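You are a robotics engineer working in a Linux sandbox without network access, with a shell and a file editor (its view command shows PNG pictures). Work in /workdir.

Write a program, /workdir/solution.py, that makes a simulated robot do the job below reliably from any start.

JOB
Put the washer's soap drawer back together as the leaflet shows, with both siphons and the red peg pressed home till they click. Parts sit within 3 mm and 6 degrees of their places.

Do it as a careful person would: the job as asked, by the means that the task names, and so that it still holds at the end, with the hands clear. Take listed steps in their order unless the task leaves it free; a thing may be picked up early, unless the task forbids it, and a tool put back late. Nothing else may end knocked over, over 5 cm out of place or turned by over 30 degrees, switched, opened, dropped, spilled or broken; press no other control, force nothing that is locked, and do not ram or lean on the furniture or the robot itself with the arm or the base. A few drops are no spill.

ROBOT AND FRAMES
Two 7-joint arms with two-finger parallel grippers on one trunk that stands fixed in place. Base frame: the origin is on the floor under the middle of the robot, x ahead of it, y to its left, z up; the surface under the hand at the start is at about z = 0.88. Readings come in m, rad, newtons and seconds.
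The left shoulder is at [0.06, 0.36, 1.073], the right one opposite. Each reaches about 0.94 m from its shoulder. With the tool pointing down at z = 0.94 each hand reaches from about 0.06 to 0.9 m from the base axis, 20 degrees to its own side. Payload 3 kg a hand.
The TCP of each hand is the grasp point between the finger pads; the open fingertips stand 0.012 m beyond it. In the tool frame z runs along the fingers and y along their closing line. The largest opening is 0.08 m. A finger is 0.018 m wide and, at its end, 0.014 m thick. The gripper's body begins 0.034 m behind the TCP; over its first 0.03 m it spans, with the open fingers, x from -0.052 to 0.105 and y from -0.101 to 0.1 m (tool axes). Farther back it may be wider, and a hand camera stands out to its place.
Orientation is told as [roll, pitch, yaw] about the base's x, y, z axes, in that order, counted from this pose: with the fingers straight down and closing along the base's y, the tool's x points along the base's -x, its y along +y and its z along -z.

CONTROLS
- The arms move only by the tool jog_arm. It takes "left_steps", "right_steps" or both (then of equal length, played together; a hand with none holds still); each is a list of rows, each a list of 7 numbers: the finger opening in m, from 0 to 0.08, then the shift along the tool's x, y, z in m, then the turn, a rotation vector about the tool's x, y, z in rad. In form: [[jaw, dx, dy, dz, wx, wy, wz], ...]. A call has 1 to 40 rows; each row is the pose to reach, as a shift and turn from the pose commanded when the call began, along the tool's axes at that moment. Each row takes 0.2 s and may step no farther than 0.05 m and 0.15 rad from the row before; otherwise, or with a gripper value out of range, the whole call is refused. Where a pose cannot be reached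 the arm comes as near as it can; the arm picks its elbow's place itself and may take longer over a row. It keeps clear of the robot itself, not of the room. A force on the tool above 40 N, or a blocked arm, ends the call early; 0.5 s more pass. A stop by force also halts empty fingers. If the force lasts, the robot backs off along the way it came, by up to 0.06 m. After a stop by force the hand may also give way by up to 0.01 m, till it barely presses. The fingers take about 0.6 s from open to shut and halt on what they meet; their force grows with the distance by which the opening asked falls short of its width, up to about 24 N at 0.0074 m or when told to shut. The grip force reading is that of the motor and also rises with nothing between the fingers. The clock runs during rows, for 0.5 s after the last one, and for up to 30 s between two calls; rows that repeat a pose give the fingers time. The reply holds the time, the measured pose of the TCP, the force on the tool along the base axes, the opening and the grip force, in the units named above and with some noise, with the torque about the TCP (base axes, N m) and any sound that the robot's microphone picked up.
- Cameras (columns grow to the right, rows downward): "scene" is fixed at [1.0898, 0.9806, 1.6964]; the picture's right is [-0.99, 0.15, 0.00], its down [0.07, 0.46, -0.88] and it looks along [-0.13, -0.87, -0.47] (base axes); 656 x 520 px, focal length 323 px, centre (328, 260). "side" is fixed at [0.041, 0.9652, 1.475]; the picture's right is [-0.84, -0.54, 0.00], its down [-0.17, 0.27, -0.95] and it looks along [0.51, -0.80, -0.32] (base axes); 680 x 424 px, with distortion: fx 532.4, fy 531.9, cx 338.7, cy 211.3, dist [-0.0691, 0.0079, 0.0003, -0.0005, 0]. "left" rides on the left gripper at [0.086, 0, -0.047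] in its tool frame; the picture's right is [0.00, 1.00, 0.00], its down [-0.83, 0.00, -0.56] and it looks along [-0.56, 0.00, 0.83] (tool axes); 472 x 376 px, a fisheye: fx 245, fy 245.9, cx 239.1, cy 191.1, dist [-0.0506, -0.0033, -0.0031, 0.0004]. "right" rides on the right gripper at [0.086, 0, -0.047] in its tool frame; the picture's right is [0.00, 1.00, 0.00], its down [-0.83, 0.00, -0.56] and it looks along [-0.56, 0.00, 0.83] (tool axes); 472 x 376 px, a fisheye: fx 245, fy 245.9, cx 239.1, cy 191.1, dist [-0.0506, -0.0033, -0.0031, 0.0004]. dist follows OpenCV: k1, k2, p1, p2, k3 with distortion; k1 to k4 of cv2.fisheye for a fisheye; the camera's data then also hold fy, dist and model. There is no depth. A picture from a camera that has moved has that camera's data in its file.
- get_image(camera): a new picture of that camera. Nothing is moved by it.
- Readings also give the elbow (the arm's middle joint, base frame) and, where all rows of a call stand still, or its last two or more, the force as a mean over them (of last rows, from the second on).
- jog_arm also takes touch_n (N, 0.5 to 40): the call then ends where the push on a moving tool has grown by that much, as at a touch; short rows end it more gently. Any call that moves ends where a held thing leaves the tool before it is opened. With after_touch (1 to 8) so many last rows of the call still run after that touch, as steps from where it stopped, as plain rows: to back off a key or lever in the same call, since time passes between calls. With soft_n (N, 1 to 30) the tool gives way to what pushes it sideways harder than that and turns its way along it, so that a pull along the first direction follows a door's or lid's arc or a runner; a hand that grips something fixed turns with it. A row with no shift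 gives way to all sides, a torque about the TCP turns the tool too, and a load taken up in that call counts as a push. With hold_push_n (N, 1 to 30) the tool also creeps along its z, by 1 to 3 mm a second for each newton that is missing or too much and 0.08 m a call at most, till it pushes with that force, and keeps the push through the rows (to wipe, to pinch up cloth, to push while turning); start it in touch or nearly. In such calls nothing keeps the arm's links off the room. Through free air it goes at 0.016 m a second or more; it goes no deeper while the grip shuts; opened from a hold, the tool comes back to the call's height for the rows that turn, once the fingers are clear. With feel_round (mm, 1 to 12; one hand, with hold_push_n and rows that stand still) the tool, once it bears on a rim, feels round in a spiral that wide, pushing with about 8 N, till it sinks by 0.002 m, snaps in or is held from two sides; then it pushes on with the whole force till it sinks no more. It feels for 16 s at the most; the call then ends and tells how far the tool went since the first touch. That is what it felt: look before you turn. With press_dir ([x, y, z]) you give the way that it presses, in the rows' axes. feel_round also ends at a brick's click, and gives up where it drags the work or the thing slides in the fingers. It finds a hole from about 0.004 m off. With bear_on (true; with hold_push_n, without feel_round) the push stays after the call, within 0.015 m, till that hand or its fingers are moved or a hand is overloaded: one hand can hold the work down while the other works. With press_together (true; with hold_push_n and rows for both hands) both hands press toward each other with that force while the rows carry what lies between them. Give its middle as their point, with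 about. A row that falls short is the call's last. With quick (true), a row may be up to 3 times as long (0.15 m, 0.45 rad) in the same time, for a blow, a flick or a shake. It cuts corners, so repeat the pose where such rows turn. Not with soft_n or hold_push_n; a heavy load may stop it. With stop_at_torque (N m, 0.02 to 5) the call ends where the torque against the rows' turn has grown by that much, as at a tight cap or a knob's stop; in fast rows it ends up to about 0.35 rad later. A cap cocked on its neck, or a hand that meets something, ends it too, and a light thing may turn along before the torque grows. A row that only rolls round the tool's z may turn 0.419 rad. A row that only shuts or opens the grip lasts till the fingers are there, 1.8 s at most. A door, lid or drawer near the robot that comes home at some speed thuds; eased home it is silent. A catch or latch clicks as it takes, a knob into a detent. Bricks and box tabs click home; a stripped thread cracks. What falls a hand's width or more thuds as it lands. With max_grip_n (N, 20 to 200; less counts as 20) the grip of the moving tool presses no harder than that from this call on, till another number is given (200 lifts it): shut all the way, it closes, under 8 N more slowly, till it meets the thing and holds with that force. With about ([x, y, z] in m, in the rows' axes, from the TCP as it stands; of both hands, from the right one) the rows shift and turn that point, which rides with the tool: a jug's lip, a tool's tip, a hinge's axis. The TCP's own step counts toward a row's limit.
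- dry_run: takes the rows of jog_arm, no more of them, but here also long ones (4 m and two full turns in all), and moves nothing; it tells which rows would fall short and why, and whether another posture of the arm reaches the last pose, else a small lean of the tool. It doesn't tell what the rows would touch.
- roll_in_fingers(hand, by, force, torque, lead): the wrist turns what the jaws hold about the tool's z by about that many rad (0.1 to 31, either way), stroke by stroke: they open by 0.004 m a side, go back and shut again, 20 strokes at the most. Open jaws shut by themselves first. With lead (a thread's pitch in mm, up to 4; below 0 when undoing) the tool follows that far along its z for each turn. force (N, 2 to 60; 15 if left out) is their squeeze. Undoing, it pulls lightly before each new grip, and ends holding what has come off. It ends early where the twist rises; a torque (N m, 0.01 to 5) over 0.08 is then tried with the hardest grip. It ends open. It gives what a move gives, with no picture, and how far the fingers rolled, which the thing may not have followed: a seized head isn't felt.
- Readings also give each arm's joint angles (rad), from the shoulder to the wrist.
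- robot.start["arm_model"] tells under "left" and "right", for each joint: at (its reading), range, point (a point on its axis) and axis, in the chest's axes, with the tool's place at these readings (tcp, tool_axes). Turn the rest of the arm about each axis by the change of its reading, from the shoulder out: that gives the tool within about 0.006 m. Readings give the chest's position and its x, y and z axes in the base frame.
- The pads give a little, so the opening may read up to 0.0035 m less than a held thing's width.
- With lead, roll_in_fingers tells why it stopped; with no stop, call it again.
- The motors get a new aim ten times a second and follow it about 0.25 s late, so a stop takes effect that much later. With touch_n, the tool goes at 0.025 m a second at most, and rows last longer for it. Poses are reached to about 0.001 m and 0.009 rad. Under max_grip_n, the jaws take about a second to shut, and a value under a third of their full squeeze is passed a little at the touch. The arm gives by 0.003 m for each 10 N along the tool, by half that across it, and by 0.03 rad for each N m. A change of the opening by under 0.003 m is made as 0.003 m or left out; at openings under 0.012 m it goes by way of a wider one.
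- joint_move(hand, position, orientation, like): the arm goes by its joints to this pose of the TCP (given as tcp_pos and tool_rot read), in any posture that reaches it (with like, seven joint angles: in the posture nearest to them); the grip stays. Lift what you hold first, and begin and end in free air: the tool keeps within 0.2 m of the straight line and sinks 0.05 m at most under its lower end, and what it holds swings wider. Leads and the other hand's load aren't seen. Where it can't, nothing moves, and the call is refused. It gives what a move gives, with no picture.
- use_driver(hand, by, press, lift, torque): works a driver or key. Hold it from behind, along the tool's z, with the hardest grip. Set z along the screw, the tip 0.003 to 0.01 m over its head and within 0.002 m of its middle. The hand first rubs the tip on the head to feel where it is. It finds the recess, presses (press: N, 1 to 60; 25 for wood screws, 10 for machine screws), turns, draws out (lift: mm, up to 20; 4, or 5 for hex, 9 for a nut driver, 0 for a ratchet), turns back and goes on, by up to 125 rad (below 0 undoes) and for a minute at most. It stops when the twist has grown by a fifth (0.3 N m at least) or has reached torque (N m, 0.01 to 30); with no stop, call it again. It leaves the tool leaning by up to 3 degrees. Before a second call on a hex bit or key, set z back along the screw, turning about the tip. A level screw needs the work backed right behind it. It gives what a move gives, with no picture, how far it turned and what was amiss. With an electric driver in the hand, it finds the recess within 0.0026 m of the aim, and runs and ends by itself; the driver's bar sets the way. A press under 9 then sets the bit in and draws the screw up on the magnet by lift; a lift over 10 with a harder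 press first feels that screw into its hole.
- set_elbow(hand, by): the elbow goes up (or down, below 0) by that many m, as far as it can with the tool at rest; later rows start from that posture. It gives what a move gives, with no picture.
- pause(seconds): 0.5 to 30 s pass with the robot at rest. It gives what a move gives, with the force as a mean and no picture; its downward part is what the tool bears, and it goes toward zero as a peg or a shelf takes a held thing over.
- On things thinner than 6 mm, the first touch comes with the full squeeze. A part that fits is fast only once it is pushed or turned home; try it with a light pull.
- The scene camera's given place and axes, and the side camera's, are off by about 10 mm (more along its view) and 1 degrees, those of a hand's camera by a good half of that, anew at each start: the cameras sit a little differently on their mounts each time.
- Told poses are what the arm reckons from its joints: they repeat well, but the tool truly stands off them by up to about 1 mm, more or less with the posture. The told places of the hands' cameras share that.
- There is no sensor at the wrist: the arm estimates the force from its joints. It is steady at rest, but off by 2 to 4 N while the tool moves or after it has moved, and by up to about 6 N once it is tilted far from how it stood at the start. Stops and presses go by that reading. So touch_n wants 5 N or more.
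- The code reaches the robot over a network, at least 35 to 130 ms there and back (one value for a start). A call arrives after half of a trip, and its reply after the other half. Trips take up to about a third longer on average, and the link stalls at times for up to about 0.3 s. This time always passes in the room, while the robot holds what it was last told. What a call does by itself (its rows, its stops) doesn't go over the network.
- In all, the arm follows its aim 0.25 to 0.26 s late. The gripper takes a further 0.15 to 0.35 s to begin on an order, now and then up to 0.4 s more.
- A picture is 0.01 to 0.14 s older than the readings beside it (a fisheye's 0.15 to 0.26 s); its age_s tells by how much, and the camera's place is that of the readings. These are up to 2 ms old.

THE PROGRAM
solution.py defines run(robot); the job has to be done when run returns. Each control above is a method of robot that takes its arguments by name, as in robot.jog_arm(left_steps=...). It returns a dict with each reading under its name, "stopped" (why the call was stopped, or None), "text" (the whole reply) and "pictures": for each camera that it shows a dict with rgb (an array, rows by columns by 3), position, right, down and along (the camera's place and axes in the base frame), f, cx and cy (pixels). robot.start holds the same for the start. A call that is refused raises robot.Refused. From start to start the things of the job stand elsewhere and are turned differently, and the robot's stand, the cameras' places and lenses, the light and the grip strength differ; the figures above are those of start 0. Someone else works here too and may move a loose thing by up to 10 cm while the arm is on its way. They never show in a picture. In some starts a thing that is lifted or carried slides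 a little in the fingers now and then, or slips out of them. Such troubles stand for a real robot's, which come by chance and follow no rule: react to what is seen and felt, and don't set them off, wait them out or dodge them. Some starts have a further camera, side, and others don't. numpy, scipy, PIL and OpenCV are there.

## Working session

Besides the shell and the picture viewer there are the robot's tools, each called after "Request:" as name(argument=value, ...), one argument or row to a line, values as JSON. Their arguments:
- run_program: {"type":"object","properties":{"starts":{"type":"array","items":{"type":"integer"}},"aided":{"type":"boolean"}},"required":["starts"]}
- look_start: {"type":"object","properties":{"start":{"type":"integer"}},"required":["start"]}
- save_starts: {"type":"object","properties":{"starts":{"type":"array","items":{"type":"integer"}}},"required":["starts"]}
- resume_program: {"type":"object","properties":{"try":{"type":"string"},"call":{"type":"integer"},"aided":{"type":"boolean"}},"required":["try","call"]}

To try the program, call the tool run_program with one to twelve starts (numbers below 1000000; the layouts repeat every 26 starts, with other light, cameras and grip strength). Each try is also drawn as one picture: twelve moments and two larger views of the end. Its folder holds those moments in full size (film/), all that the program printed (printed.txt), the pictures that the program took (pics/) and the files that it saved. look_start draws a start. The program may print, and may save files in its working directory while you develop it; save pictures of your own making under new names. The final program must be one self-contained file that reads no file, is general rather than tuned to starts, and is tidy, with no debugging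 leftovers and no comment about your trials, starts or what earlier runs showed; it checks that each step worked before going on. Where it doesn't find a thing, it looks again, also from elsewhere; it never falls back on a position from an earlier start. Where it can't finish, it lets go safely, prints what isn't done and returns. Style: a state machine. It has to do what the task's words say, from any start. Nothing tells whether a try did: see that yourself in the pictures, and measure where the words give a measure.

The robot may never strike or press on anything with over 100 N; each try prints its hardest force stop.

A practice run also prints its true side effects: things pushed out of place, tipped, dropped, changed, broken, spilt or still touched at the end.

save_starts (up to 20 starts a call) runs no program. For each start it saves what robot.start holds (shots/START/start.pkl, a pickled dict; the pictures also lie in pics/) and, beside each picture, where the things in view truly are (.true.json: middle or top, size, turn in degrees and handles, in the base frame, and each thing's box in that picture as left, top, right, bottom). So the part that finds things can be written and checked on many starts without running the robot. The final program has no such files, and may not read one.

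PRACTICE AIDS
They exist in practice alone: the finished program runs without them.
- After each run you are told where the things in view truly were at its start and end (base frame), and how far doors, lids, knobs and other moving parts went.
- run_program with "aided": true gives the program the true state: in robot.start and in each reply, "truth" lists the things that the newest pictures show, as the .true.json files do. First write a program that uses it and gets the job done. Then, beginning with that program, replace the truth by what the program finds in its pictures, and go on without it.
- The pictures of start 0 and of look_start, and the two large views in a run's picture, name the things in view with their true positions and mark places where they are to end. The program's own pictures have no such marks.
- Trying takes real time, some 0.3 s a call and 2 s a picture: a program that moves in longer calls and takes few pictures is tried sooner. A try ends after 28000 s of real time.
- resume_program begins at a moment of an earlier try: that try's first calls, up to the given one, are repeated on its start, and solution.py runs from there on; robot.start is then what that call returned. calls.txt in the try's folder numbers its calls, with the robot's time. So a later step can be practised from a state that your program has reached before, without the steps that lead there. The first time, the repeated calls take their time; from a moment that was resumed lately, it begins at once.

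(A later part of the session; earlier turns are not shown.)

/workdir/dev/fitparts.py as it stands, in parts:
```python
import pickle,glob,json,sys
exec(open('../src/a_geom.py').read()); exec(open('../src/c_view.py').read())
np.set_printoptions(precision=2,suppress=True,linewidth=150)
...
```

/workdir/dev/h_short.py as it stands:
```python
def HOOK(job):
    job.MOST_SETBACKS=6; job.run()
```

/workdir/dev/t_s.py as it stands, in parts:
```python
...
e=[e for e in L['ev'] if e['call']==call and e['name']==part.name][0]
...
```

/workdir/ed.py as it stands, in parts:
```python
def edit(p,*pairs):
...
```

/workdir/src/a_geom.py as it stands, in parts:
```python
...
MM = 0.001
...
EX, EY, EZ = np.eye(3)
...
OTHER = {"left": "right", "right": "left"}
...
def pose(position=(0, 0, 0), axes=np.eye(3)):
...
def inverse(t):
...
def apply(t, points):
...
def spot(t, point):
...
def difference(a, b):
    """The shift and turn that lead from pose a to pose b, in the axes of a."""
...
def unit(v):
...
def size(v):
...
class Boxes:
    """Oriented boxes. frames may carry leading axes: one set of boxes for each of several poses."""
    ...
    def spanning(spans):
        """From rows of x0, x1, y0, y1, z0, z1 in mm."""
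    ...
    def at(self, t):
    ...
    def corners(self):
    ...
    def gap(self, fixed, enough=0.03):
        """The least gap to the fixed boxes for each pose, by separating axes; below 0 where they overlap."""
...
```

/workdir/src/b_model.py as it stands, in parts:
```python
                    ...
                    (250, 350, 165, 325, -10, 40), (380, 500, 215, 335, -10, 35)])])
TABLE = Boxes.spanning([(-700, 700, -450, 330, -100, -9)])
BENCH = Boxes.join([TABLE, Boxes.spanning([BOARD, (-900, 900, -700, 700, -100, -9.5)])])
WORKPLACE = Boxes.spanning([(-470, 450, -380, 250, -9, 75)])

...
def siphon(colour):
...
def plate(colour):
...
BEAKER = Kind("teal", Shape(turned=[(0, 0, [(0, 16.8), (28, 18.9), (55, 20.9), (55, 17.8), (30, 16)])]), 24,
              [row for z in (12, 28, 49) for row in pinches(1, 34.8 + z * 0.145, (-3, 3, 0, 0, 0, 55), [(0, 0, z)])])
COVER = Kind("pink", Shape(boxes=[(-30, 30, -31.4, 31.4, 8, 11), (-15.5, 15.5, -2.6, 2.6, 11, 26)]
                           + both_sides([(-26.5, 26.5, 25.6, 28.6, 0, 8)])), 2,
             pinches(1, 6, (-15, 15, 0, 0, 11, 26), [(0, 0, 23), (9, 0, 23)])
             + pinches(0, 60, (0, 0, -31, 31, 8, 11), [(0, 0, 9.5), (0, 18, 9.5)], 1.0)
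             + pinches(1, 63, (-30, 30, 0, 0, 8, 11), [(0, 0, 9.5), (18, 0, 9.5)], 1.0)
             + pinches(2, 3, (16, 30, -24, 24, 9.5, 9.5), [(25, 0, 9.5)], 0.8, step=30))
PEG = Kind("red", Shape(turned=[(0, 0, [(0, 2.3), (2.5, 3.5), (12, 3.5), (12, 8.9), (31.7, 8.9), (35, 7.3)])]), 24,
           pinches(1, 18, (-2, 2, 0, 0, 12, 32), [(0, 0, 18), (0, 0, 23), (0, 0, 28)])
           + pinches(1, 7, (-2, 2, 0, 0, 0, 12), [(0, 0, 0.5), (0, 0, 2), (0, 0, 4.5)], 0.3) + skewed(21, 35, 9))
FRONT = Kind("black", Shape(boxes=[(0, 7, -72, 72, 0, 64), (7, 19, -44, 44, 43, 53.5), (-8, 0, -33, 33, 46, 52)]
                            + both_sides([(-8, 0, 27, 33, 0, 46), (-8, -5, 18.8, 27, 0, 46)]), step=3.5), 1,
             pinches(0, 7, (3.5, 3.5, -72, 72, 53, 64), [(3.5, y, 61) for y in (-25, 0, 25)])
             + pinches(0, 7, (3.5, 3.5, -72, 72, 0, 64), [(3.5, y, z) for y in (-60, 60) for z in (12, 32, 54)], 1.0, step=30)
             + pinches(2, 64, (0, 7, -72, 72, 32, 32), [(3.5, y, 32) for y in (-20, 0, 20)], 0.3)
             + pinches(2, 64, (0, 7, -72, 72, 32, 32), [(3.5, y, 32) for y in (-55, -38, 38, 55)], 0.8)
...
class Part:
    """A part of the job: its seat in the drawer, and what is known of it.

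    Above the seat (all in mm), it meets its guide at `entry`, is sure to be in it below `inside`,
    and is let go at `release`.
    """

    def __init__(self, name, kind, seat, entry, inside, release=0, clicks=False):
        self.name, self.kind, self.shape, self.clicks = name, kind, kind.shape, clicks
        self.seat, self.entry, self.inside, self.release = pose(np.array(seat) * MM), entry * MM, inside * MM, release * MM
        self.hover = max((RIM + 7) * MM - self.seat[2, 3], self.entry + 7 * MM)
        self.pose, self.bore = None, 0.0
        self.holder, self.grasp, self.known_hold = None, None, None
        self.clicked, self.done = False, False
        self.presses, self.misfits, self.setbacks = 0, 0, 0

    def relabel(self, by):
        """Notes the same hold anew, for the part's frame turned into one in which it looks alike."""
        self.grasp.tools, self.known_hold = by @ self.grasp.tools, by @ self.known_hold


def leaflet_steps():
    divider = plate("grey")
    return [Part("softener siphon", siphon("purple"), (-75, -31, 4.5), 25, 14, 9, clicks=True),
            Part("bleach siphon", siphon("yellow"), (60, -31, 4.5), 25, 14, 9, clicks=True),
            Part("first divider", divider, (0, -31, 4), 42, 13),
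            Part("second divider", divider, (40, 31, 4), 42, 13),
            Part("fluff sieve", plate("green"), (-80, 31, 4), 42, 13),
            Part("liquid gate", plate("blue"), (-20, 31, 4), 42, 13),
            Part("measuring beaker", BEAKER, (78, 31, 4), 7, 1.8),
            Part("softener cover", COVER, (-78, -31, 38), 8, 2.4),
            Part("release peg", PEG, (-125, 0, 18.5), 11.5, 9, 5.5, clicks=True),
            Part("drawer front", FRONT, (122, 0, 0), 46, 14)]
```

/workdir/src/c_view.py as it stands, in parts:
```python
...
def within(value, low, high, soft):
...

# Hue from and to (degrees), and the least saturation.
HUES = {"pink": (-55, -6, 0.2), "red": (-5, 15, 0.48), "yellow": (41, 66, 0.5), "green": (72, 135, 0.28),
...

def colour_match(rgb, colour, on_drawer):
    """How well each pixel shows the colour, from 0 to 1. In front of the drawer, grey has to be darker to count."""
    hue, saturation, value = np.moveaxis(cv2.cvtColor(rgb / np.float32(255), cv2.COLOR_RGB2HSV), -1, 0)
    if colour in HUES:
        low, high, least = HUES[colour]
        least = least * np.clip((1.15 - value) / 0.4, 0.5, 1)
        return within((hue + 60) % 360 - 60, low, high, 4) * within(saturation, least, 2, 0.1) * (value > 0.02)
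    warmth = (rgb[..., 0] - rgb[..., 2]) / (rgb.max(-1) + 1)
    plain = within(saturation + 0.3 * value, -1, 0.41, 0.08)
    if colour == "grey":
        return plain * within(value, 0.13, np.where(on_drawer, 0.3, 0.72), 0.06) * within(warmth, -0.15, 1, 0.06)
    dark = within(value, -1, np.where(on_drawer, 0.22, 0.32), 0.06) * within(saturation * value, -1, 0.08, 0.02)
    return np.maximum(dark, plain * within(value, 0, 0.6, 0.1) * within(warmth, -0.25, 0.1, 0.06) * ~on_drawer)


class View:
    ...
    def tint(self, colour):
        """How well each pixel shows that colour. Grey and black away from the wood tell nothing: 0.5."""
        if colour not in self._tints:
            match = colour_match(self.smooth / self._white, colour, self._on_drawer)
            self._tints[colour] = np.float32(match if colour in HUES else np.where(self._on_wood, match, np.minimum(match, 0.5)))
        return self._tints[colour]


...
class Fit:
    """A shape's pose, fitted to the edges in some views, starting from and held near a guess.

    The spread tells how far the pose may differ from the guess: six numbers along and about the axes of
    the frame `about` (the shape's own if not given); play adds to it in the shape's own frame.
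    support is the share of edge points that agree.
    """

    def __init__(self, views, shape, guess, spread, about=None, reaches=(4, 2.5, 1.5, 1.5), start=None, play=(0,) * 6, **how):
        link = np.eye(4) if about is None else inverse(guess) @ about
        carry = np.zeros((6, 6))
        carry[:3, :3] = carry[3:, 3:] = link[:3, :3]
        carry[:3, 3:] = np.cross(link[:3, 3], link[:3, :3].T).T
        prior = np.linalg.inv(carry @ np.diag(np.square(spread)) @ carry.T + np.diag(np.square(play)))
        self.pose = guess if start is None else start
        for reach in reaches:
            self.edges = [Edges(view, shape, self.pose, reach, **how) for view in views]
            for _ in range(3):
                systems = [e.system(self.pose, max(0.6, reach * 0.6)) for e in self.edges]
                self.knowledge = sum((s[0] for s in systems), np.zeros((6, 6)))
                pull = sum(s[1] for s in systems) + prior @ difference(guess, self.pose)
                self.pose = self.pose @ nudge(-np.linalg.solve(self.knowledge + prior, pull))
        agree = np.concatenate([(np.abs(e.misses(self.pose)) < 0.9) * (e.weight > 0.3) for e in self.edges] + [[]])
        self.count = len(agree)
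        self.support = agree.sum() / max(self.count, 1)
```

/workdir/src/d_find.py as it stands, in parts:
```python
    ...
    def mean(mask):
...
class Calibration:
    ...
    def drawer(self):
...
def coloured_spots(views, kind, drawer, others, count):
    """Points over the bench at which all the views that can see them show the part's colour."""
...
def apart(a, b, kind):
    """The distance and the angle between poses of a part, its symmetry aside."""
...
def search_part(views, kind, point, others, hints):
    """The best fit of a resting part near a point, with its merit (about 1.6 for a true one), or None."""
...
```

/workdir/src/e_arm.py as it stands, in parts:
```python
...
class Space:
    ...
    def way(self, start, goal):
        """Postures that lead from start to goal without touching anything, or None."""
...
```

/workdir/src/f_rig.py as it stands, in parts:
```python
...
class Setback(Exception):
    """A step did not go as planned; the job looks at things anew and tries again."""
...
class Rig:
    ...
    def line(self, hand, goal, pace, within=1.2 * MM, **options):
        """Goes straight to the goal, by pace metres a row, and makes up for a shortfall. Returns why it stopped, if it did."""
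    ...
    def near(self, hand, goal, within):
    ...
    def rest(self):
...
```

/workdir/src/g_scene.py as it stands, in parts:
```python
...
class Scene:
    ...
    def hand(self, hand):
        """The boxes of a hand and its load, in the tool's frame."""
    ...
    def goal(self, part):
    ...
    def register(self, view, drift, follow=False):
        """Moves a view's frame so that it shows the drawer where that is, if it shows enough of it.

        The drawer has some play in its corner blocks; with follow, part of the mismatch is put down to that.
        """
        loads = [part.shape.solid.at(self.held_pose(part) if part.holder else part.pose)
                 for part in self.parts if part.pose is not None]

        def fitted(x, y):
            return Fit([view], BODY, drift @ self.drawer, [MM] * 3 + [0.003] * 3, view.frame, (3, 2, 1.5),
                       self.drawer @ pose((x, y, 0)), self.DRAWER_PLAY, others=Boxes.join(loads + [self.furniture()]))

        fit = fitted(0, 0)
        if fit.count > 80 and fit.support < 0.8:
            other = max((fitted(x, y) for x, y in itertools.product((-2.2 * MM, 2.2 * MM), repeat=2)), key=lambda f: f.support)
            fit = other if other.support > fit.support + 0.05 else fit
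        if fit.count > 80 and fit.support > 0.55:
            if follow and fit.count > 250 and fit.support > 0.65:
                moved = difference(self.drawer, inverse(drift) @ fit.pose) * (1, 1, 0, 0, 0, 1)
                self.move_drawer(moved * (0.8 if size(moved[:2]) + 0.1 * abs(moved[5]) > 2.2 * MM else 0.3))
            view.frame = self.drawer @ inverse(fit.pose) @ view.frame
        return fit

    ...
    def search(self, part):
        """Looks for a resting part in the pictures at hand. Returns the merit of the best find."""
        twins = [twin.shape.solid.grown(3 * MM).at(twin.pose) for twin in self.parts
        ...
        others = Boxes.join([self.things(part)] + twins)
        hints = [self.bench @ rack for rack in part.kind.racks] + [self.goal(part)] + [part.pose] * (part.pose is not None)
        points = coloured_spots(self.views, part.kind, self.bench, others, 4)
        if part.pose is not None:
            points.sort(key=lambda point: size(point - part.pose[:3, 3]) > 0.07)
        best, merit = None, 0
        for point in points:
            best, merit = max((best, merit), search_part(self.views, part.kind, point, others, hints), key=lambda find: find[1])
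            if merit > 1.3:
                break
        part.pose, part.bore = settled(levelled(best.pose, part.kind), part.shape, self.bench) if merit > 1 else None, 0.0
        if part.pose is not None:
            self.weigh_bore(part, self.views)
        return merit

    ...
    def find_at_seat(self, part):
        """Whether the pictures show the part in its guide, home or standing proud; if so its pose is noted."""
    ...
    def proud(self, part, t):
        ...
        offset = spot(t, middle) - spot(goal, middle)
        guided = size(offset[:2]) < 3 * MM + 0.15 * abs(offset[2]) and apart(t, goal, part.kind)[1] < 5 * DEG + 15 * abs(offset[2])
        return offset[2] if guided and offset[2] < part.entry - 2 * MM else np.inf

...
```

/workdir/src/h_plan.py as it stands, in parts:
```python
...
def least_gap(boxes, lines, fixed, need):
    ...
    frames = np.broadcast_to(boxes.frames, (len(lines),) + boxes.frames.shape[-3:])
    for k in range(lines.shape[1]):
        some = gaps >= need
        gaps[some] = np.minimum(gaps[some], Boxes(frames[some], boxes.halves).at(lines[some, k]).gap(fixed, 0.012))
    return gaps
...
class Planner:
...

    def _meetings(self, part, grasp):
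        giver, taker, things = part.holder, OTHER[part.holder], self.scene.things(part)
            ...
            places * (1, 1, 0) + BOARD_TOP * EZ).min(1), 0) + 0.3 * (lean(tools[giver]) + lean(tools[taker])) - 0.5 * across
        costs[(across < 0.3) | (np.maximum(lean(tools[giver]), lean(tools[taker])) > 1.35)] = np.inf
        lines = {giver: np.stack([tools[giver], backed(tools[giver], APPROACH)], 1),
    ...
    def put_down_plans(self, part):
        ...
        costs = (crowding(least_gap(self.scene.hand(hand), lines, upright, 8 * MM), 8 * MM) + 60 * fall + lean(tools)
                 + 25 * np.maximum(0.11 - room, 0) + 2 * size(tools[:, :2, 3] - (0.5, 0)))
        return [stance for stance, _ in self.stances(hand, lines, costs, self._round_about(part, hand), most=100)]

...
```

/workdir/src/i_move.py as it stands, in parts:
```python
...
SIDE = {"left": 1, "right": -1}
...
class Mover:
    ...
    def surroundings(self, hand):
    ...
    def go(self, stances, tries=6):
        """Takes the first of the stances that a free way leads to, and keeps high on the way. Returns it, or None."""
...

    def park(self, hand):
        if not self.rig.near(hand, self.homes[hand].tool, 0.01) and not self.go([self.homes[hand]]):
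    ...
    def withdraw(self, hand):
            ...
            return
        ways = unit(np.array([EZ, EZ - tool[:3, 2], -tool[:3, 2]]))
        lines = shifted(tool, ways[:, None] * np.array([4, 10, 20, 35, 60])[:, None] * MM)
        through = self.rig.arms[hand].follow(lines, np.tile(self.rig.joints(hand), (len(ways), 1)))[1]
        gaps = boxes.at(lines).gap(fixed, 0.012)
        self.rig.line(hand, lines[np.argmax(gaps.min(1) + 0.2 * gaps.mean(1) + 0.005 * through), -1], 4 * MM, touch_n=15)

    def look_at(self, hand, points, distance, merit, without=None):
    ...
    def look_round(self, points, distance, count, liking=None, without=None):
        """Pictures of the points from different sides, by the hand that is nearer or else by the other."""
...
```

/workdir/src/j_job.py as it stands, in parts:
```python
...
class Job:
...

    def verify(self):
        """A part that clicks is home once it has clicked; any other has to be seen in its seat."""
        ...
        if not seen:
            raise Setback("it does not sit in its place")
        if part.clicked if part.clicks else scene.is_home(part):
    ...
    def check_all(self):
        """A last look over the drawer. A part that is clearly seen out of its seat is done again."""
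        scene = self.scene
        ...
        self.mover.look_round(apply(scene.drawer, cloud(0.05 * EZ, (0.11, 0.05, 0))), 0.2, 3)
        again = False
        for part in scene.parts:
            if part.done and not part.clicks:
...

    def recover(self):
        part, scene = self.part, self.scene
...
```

```bash
cd /workdir && cp -r src dev/src_018 && cat > /tmp/e1.py <<'EOF'
from ed import edit
edit('src/b_model.py',
'TABLE = Boxes.spanning([(-700, 700, -450, 330, -100, -9)])','TABLE = Boxes.spanning([(-690, 700, -345, 330, -100, -9)])',
'WORKPLACE = Boxes.spanning([(-470, 450, -380, 250, -9, 75)])','WORKPLACE = Boxes.spanning([(-470, 450, -355, 250, -9, 75)])',
'''    Above the seat (all in mm), it meets its guide at `entry`, is sure to be in it below `inside`,
    and is let go at `release`.
    """

    def __init__(self, name, kind, seat, entry, inside, release=0, clicks=False):
        self.name, self.kind, self.shape, self.clicks = name, kind, kind.shape, clicks
''','''    Above the seat (all in mm), it meets its guide at `entry`, is sure to be in it below `inside`,
    and is let go at `release`. Seen farther to the side than `slack`, it is not in its guide.
    """

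    def __init__(self, name, kind, seat, entry, inside, slack, release=0, clicks=False):
        self.name, self.kind, self.shape, self.slack, self.clicks = name, kind, kind.shape, slack * MM, clicks
''',
('    return [Part("softener siphon"',None),'''    return [Part("softener siphon", siphon("purple"), (-75, -31, 4.5), 25, 14, 3, 9, clicks=True),
            Part("bleach siphon", siphon("yellow"), (60, -31, 4.5), 25, 14, 3, 9, clicks=True),
            Part("first divider", divider, (0, -31, 4), 42, 13, 4),
            Part("second divider", divider, (40, 31, 4), 42, 13, 4),
            Part("fluff sieve", plate("green"), (-80, 31, 4), 42, 13, 4),
            Part("liquid gate", plate("blue"), (-20, 31, 4), 42, 13, 4),
            Part("measuring beaker", BEAKER, (78, 31, 4), 7, 1.8, 3),
            Part("softener cover", COVER, (-78, -31, 38), 8, 4.5, 2.4),
            Part("release peg", PEG, (-125, 0, 18.5), 11.5, 9, 3, 5.5, clicks=True),
            Part("drawer front", FRONT, (122, 0, 0), 46, 14, 5)]
''')
edit('src/c_view.py',
('# Hue from and to','def colour_match'),'''# Hue from and to (degrees) in the light, the same in the shade, where the wood tinges things, and the least saturation.
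HUES = {"pink": ((305, 354), (331, 354), 0.2), "red": ((-5, 15), (-5, 15), 0.48), "yellow": ((41, 66), (39, 66), 0.5),
        "green": ((72, 135), (68, 130), 0.28), "teal": ((155, 199), (142, 199), 0.28), "blue": ((206, 238), (206, 242), 0.28),
        "purple": ((250, 290), (250, 328), 0.25)}


''',
'''        low, high, least = HUES[colour]
        least = least * np.clip((1.15 - value) / 0.4, 0.5, 1)
        return within((hue + 60) % 360 - 60, low, high, 4) * within(saturation, least, 2, 0.1) * (value > 0.02)
''','''        lit, shaded, least = HUES[colour]
        shade = np.clip((0.6 - value) / 0.2, 0, 1)
        low, high = [a + (b - a) * shade for a, b in zip(lit, shaded)]
        least = least * np.clip((1.15 - value) / 0.4, 0.5, 1)
        return within((hue - low + 90) % 360 - 90, 0, high - low, 4) * within(saturation, least, 2, 0.1) * (value > 0.02)
''',
'''            self._tints[colour] = np.float32(match if colour in HUES else np.where(self._on_wood, match, np.minimum(match, 0.5)))
''','''            self._tints = {colour: np.float32(match if colour in HUES else np.where(self._on_wood, match, np.minimum(match, 0.5)))}
''',
'''    support is the share of edge points that agree.
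''','''    support is the share of edge points that agree; crosswise counts those whose edges run across the shape's x.
''',
'''        self.support = agree.sum() / max(self.count, 1)
''','''        self.support = agree.sum() / max(self.count, 1)
        self.crosswise = agree @ np.concatenate([np.abs(shape.along[e.index, 0]) < 0.5 for e in self.edges] + [[]])
''')
edit('src/g_scene.py',
'''        The drawer has some play in its corner blocks; with follow, part of the mismatch is put down to that.
''','''        The drawer has some play in its corner blocks; with follow, part of the mismatch is put down to that.
        Along the drawer, a few crosswise edge points are easily mistaken, and count for little.
''',
'''        if fit.count > 80 and fit.support > 0.55:
            if follow''','''        if fit.count > 80 and fit.support > 0.55:
            doubt = np.clip((36 - fit.crosswise) / 24, 0, 1)
            fit.pose = fit.pose @ pose(doubt * difference(fit.pose, drift @ self.drawer)[0] * EX)
            if follow''',
'''        hints = [self.bench @ rack for rack in part.kind.racks] + [self.goal(part)] + [part.pose] * (part.pose is not None)
        points = coloured_spots(self.views, part.kind, self.bench, others, 4)
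        if part.pose is not None:
            points.sort(key=lambda point: size(point - part.pose[:3, 3]) > 0.07)
        best, merit = None, 0
        for point in points:
            best, merit = max((best, merit), search_part(self.views, part.kind, point, others, hints), key=lambda find: find[1])
            if merit > 1.3:
                break
''','''        known = [part.pose] * (part.pose is not None)
        hints = [self.bench @ rack for rack in part.kind.racks] + [self.goal(part)] + known
        points = coloured_spots(self.views, part.kind, self.bench, others, 4)
        for t in known:
            middle = spot(t, part.shape.middle)
            points = sorted(points + [middle], key=lambda point: size(point - middle) > 0.07)
        best, merit = None, 0
        for point in points:
            fit, worth = search_part(self.views, part.kind, point, others, hints)
            if worth > 1:
                worth += sum(0.15 for t in known if apart(fit.pose, t, part.kind)[0] < 10 * MM)
            best, merit = (fit, worth) if worth > merit else (best, merit)
            if merit > 1.4:
                break
''',
'size(offset[:2]) < 3 * MM + 0.15','size(offset[:2]) < part.slack + 0.15')
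edit('src/i_move.py',
('    def park(self, hand):','        ways = unit('),'''    def is_parked(self, hand):
        return self.rig.near(hand, self.homes[hand].tool, 0.01)

    def park(self, hand):
        """Takes an arm to its place of rest. Where it is hemmed in, it backs off first, or the other arm makes way."""
        other = OTHER[hand]
        for attempt in range(5):
            if self.is_parked(hand) or self.go([self.homes[hand]]):
                return
            if attempt != 1 or self.is_parked(other) or not self.go([self.homes[other]]):
                self.withdraw(hand, np.inf)
        raise Setback(f"there is no free way to park the {hand} arm")

    def withdraw(self, hand, room=12 * MM):
        """Takes a hand that has less than that much room out by the straight way with the most."""
        tool, boxes, fixed = self.rig.tool(hand), self.scene.hand(hand), self.surroundings(hand)
        if boxes.at(tool).gap(fixed) > room:
            return
''',
'''        ways = unit(np.array([EZ, EZ - tool[:3, 2], -tool[:3, 2]]))
''','''        ways = unit(np.array([EZ, EZ - tool[:3, 2], -tool[:3, 2], EZ + SIDE[hand] * EY]))
''',
'''        self.rig.line(hand, lines[np.argmax(gaps.min(1) + 0.2 * gaps.mean(1) + 0.005 * through), -1], 4 * MM, touch_n=15)
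''','''        merits = gaps.min(1) + 0.2 * gaps.mean(1) + 0.005 * through + 0.0001 * SIDE[hand] * ways[:, 1]
        self.rig.line(hand, lines[merits.argmax(), -1], 4 * MM, touch_n=15)
''')
edit('src/h_plan.py',
'''    for k in range(lines.shape[1]):
        some = gaps >= need
        gaps[some]''','''    for k, first in itertools.product(range(lines.shape[1]), range(0, len(lines), 2000)):
        some = first + np.nonzero(gaps[first:first + 2000] >= need)[0]
        gaps[some]''',
'''        costs[(across < 0.3)''','''        inward = self._from_edge(places)
        costs += 12 * np.maximum(0.17 - inward, 0)
        costs[(inward < 0.08) | (across < 0.3)''',
'''    def _meetings(self''','''    def _from_edge(self, places):
        """How far in from the table's near edge these places are."""
        return apply(inverse(self.scene.bench), places)[:, 1] - TABLE.corners()[:, 1].min()

    def _meetings(self''',
'''                 + 25 * np.maximum(0.11 - room, 0) + 2 * size(tools[:, :2, 3] - (0.5, 0)))
''','''                 + 25 * np.maximum(0.11 - room, 0) + 60 * np.maximum(0.12 - self._from_edge(tools[:, :3, 3]), 0)
                 + 2 * size(tools[:, :2, 3] - (0.5, 0)))
''')
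edit('src/j_job.py',
('        again = False\n','    def recover(self)'),'''        doubtful = [part for part in scene.parts if part.done and not part.clicks and not scene.find_at_seat(part)]
        for part in doubtful:
            part.done = self.is_seen_in_seat(part)
        for part in scene.parts:
            if part.done:
                part.pose = scene.goal(part)
        return self.choose if not all(part.done for part in doubtful) and self.checks < 3 else None

''',
'A last look over the drawer. A part that is clearly seen out of its seat is done again.','A last look over the drawer. A part that close pictures don\'t show in its seat either is done again.',
('    def verify(self):','            raise Setback("it does not sit in its place")'),'''    def is_seen_in_seat(self, part):
        scene = self.scene
        top = apply(scene.goal(part), part.shape.points[np.argsort(part.shape.points[:, 2])[-12:]])
        face = scene.drawer[:3, 0] * (not part.kind.round)
        for _ in range(2):
            self.mover.look_round(top, 0.17, 2, lambda ways: 1.5 * np.abs(ways @ face), part)
            if scene.find_at_seat(part):
                return True
        return False

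    def verify(self):
        """A part that clicks is home once it has clicked; any other has to be seen in its seat."""
        part, scene = self.part, self.scene
        if not part.clicked and not self.is_seen_in_seat(part):
''')
EOF
python /tmp/e1.py && python build.py dev/h_short.py && cd dev && python t_hue2.py && cat ov.py | head -40; cat t_s.py
```

```text
2381 lines
purple 257 share pct 2,10,50 [0.47 0.89 1.  ]
yellow 268 share pct 2,10,50 [0.12 0.66 0.99]
green 102 share pct 2,10,50 [0.16 0.29 0.82]
blue 111 share pct 2,10,50 [0.79 0.93 1.  ]
teal 259 share pct 2,10,50 [0.44 0.64 0.95]
pink 116 share pct 2,10,50 [0.73 0.93 1.  ]
red 193 share pct 2,10,50 [0.86 0.92 1.  ]
"""ov.py run call[,call...] [r]: overlays of the events that end at these calls"""
exec(open('/workdir/dev/data.py').read())
def runlog(run): return pickle.load(open(f'/workdir/runs/{run}/log.pkl','rb'))
def runview(run,L,call):
    c,h,frame,told,hf,hh=[p for p in L['pics'] if p[0]==call][0]
    fs=sorted(glob.glob(f'/workdir/runs/{run}/pics/*.png'),key=lambda f:int(f.split('/')[-1].split('_')[0])); f=fs[len(fs)-len(L['pics'])+[p[0] for p in L['pics']].index(call)]
    j=json.load(open(f[:-3]+'json')); j['rgb']=cv2.imread(f)[:,:,::-1]
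    v=View(j,h); v.frame=frame; v.hides=Boxes(hf,hh); v.call=call; return v
def restore(run,L,call):
    k=max((k for k in L['snaps'] if k[0]<=call),key=lambda k:k[0]); k=[x for x in L['snaps'] if x[0]==k[0]][-1]; s=pickle.loads(L['snaps'][k])
    job=Job(FakeRobot(L['start'])); S=job.scene; S.bench,S.drawer,S.leaflet,S.white=s['scene']; job.rig.order,job.rig.mount,job.rig.drift=s['rig']; job.rig.reply=s['reply']
    for p,x in zip(S.parts,s['parts']):
        p.pose,p.bore,p.holder,g,p.clicked,p.done=x; p.grasp=g and Grasps(*g)
    job.part=None if s['part'] is None else S.parts[s['part']]; return job
PARTS={p.name:p for p in leaflet_steps()}
def overlay(v,shape,T,r=None,out=300):
    c=spot(T,shape.middle); r=r or max(25,1.5*v.focal[0]*shape.radius/size(v.eye-c)); im=crop(v,v.rgb,c,r,out); u0=v.pixels(c)
    e=Edges(v,shape,T,1.5)
    for p in v.pixels(apply(T,e.points)): cv2.circle(im,tuple(np.round(((p-u0)*out/2/r+out/2)*8).astype(int)),7,(0,255,0),-1,cv2.LINE_AA,3)
    return im
if __name__=='__main__':
    run=sys.argv[1]; L=runlog(run); ims=[];names=[]
    for call in sys.argv[2].split(','):
        if call[0]=='p':
            v=runview(run,L,int(call[1:])); ims.append(cv2.resize(v.rgb[:,48:424],(300,300))); names.append(call); continue
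        for e in L['ev']:
            if e['call']==int(call) and e['pose'] is not None:
                for c,h,fr in e['views'][-3:]:
                    ims.append(overlay(runview(run,L,c),PARTS[e['name']].shape,e['pose'],float(sys.argv[3]) if sys.argv[3:] else None)); names.append(f"{c}{h[0]} {e['kind']}")
    sheet(ims,'a.png',min(5,len(ims)),names)
"""t_s.py run call partIndex x y z: crops round a true place in the views of a search, and a new search"""
exec(open('/workdir/dev/ov.py').read().split("if __name__")[0])
run,call,idx=sys.argv[1],int(sys.argv[2]),int(sys.argv[3]); P=np.array(list(map(float,sys.argv[4:7]))); L=runlog(run); job=restore(run,L,call); S=job.scene; part=S.parts[idx]
e=[e for e in L['ev'] if e['call']==call and e['name']==part.name][0]
V=[runview(run,L,c) for c,h,f in e['views']]
for v in V: v.set_backdrop(S.white[v.hand],S.drawer,S.furniture())
S.views=V; ims=[];names=[]
for v in V:
    if v.inside(v.pixels(P)): ims+=[crop(v,v.rgb,P,45,150),crop(v,tintim(v,part.kind.colour),P,45,150)]; names+=[f'{v.call} {size(v.eye-P):.2f}','']
print(len(V),names); sheet(ims,'a.png',min(10,len(ims)),names)
others=S.things(part); print('spots',coloured_spots(V,part.kind,S.bench,others,4))
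fit,m=search_part(V,part.kind,P,others,[]); print(m,fit and (fit.support,fit.count,spot(fit.pose,part.shape.middle),fit.pose[:3,2]))
```

```bash
cd /workdir/dev && cat diag.py t_p1.py lay.py data.py | head -120
```

```text
exec(open('data.py').read())
def named(S,part):
    out=[(p.kind.colour,p.shape.solid.at(p.pose)) for p in S.parts if p is not part and p.pose is not None]
    out+=[('body',BODY.solid.at(S.drawer)),('fit',FITTINGS.at(S.bench)),('bench',BENCH.at(S.bench)),('leaflet',LEAFLET.at(S.leaflet))]
    F=FURNITURE.at(S.bench); out+=[(f'furn{k}',Boxes(F.frames[k:k+1],F.halves[k:k+1])) for k in range(len(F.halves))]
    return out
def why(S,part,boxes,need):
    return [(n,[int(k) for k in range(len(boxes.halves)) if Boxes(boxes.frames[...,k:k+1,:,:],boxes.halves[k:k+1]).gap(B).min()<need],round(float(boxes.gap(B).min())*1e3,1)) for n,B in named(S,part) if boxes.gap(B).min()<need]
def diag_pick(n,idx):
    rig,S,PL=offline(n)
    for p in S.parts[:idx]: p.pose=S.goal(p)
    part=S.parts[idx]; G,index=PL.spun(part.kind,part.kind.grasps); T=part.pose@G.tools; keep=lean(T)<1.02; G=G[keep]; T=T[keep]
    lines=np.stack([backed(T,b) for b in (30*MM,16*MM,7*MM,0)]+[raised(T,u) for u in (7*MM,13*MM,20*MM)],1)
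    g=least_gap(G.hands(2.5*MM),lines,S.things(part),-1); firm=G.costs<UNSURE
    print(n,part.name,'grasps',len(g),'free firm',((g>.7*MM)&firm).sum(),'free loose',((g>.7*MM)&~firm).sum())
    o=np.argsort(-g+~firm)[:3]
    for k in o:
        print('  gap %.1f lean %.0f w%.0f'%(g[k]*1e3,math.acos(1-lean(T[k]))/DEG,G.widths[k]*1e3),why(S,part,G[k].hands(2.5*MM).at(lines[k]),.7*MM))
    ok=np.nonzero(g>.7*MM)[0]
    for h in HANDS:
        if not len(ok): break
        arm=rig.arms[h]; q,v=arm.postures_for(lines[ok,0],4); i=np.nonzero(v)[0]
        if not v.any(): print('  ',h,'no IK'); continue
        path,th=arm.follow(lines[ok][i][:,[0,1,3,5,6]],q[v])
        if not th.any(): print('  ',h,'no follow'); continue
        lg=Space(arm,None,S.things(part)).limb_gap(path[th]).min(1); b=lg.argmax()
        print('  ',h,'ik',v.any(1).sum(),'follow',th.sum(),'limbgap %.1f'%(lg.max()*1e3),why(S,part,arm.boxes(path[th][b]),7*MM))
if __name__=='__main__':
    for a in sys.argv[1:]: diag_pick(*map(int,a.split(':')))
exec(open('data.py').read())
for a in sys.argv[1:]:
    n,i=map(int,a.split(':')); rig,S,PL=offline(n)
    for p in S.parts[:i]: p.pose=S.goal(p)
    p=S.parts[i]; pl=PL.pick_plans(p)
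    print(a,len(pl),[(b.hand[0],round(b.cost,1),round(math.acos(1-lean(b.tool))/DEG),round(b.grasp.widths*1e3),(b.grasp.tools[:3,3]*1e3).round().tolist(),b.lift) for b in pl[:3]])
import json,glob,numpy as np,math
def truth(n):
    T={}
    for f in sorted(glob.glob(f'/workdir/shots/{n}/pics/*.true.json')):
        for t in json.load(open(f))['things']:
            k=t['name'] if t['name']!='divider' else 'divider%s'%t['centre']; T[k]=t
    return T
if __name__=='__main__':
  for n in range(26):
    T=truth(n); b=T.get('dispenser body') or dict(centre=[0,0,0],yaw=0); a=math.radians(b['yaw']); R=np.array([[math.cos(a),-math.sin(a)],[math.sin(a),math.cos(a)]]); o=np.array(b['centre'][:2])+R@(0.0077,0)
    s=f"{n:2d} D({o[0]:.2f},{o[1]:.2f},{b['yaw']:.0f})"
    for k,c in (('softener siphon','pu'),('bleach siphon','ye'),('measuring beaker','bk'),('softener cover','cv'),('release peg','pg'),('drawer front','fr')):
        if k not in T: s+=f' {c} ?'; continue
        t=T[k]; p=R.T@(np.array(t['centre'][:2])-o)*1e3; s+=f" {c}({p[0]:.0f},{p[1]:.0f},{t['centre'][2]*1e3-889:.0f}|{(t['yaw']-b['yaw']+180)%360-180:.0f},{t['tilt']})"
    print(s)
import pickle,time,json,glob,sys,os
for f in sorted(glob.glob('/workdir/src/*.py')): exec(compile(open(f).read(),f,'exec'))
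np.set_printoptions(precision=2,suppress=True,linewidth=170)
RUNS=sorted(glob.glob('/workdir/runs/0[01][09]_start*/data.pkl'))
def load(f):
    d=pickle.load(open(f,'rb')); d['n']=int(f.split('start')[1].split('/')[0]); return d
def sheet(ims,out,cols,names=None):
    ims=[np.ascontiguousarray(i) for i in ims]
    for i,n in zip(ims,names or []): cv2.putText(i,str(n),(3,14),0,.5,(255,255,0),1,cv2.LINE_AA)
    while len(ims)%cols: ims.append(ims[0]*0)
    cv2.imwrite('/workdir/v/'+out,np.vstack([np.hstack(ims[k:k+cols]) for k in range(0,len(ims),cols)])[:,:,::-1])
def wire(im,proj,B,col,sc=1,off=(0,0)):
    for c in B.corners().reshape(-1,8,3):
        for i,j in[(0,1),(2,3),(4,5),(6,7),(0,2),(1,3),(4,6),(5,7),(0,4),(1,5),(2,6),(3,7)]:
            u=proj(c[i]+np.linspace(0,1,8)[:,None]*(c[j]-c[i]))-off; cv2.polylines(im,[np.round(((u+.5)*sc-.5)*8).astype(np.int32)],False,col,1,cv2.LINE_AA,3)
def mkview(e):
    v=View(e['pic'],e['hand']); h=e['hand']; o=OTHER[h]
    v.hides=Boxes.join([Boxes.join([fingers(e['jaw'][h]),PALM]).at(e['tools'][h]),hand_boxes(e['jaw'][o]).at(e['tools'][o])]); v.tag=e['tag']; return v
CAL=pickle.load(open('/workdir/dev/cal.pkl','rb')) if os.path.exists('/workdir/dev/cal.pkl') else {}
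def views(d):
    V=[mkview(e) for e in d['log']]
    for v,fr in zip(V,CAL[d['n']]['frames']): v.frame=fr
    return V
def drawfit(v,F,k=0,sc=2,crop=None):
    im=cv2.resize(v.rgb,None,fx=sc,fy=sc,interpolation=cv2.INTER_CUBIC); e=F.edges[k]; u=v.pixels(apply(F.pose,e.points)); ok=(np.abs(e.misses(F.pose))<.9)&(e.weight>.3)
    for p,o in zip(u,ok): cv2.circle(im,tuple(np.round(((p+.5)*sc-.5)*8).astype(int)),6,(0,255,0) if o else (255,0,0),-1,cv2.LINE_AA,3)
    if crop and len(u):
        c=(u.mean(0)*sc).astype(int); im=np.pad(im,((crop,crop),(crop,crop),(0,0)))[c[1]+crop//2:c[1]+crop//2+crop,c[0]+crop//2:c[0]+crop//2+crop]
    return im
def setup(n):
    d=load([f for f in RUNS if f'start{n}/' in f][0]); V=views(d); TB=CAL[n]['drawer']; L=pickle.load(open(f'/workdir/dev/found{n}.pkl','rb'))['L']
    for h in HANDS:
        w=np.median([white_of(v,TB) for v in V if v.hand==h and v.tag in('cal','survey')],0)
        for v in V:
            if v.hand==h: v.set_backdrop(w,TB,Boxes.join([FURNITURE.at(TB),LEAFLET.at(L)]))
    return d,[v for v in V if v.tag!='leaflet'],TB
def crop(v,im,P,r=50,out=240):
    u=v.pixels(P); M=np.float32([[out/2/r,0,out/2-u[0]*out/2/r],[0,out/2/r,out/2-u[1]*out/2/r]]); return cv2.warpAffine(im,M,(out,out),flags=cv2.INTER_CUBIC)
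def tintim(v,c): return np.repeat((v.tint(c)*255).astype(np.uint8)[...,None],3,2)
class FakeRobot:
    class Refused(Exception): pass
    def __init__(s,start): s.start=start
def offline(n):
    d=load([f for f in RUNS if f'start{n}/' in f][0]); fd=pickle.load(open(f'/workdir/dev/found{n}.pkl','rb'))
    rig=Rig(FakeRobot(d['start'])); S=Scene(rig); S.bench=S.drawer=CAL[n]['drawer']; S.leaflet=fd['L']
    for p in S.parts: p.pose=settled(levelled(fd['poses'].get(p.name),p.kind),p.shape,S.bench)
    for p,r in zip(S.parts[2:6],(0,1,2,3)): p.pose=S.bench@p.kind.racks[r]
    return rig,S,Planner(rig,S)
def topmap(S,sc=.6,extra=[]):
    im=np.full((int(520*sc),int(900*sc),3),255,np.uint8); B=inverse(S.bench)
    pr=lambda P:(apply(B,P)[:,:2]*1e3*(1,-1)+(450,290))*sc
    def dr(Bx,col):
        for c in Bx.corners().reshape(-1,8,3): cv2.polylines(im,[cv2.convexHull(np.round(pr(c)*8).astype(np.int32))],True,col,1,cv2.LINE_AA,3)
    dr(Boxes.join([BODY.solid,FITTINGS,Boxes.spanning([BOARD])]).at(S.bench),(170,170,170)); dr(S.furniture(),(200,160,120))
    C=dict(purple=(140,0,200),yellow=(210,180,0),grey=(80,80,80),green=(0,150,0),blue=(0,0,255),teal=(0,150,150),pink=(255,100,180),red=(255,0,0),black=(0,0,0))
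    for p in S.parts:
        if p.pose is not None: dr(p.shape.solid.at(p.pose),C[p.kind.colour])
    for Bx,c in extra: dr(Bx,c)
    return im
```

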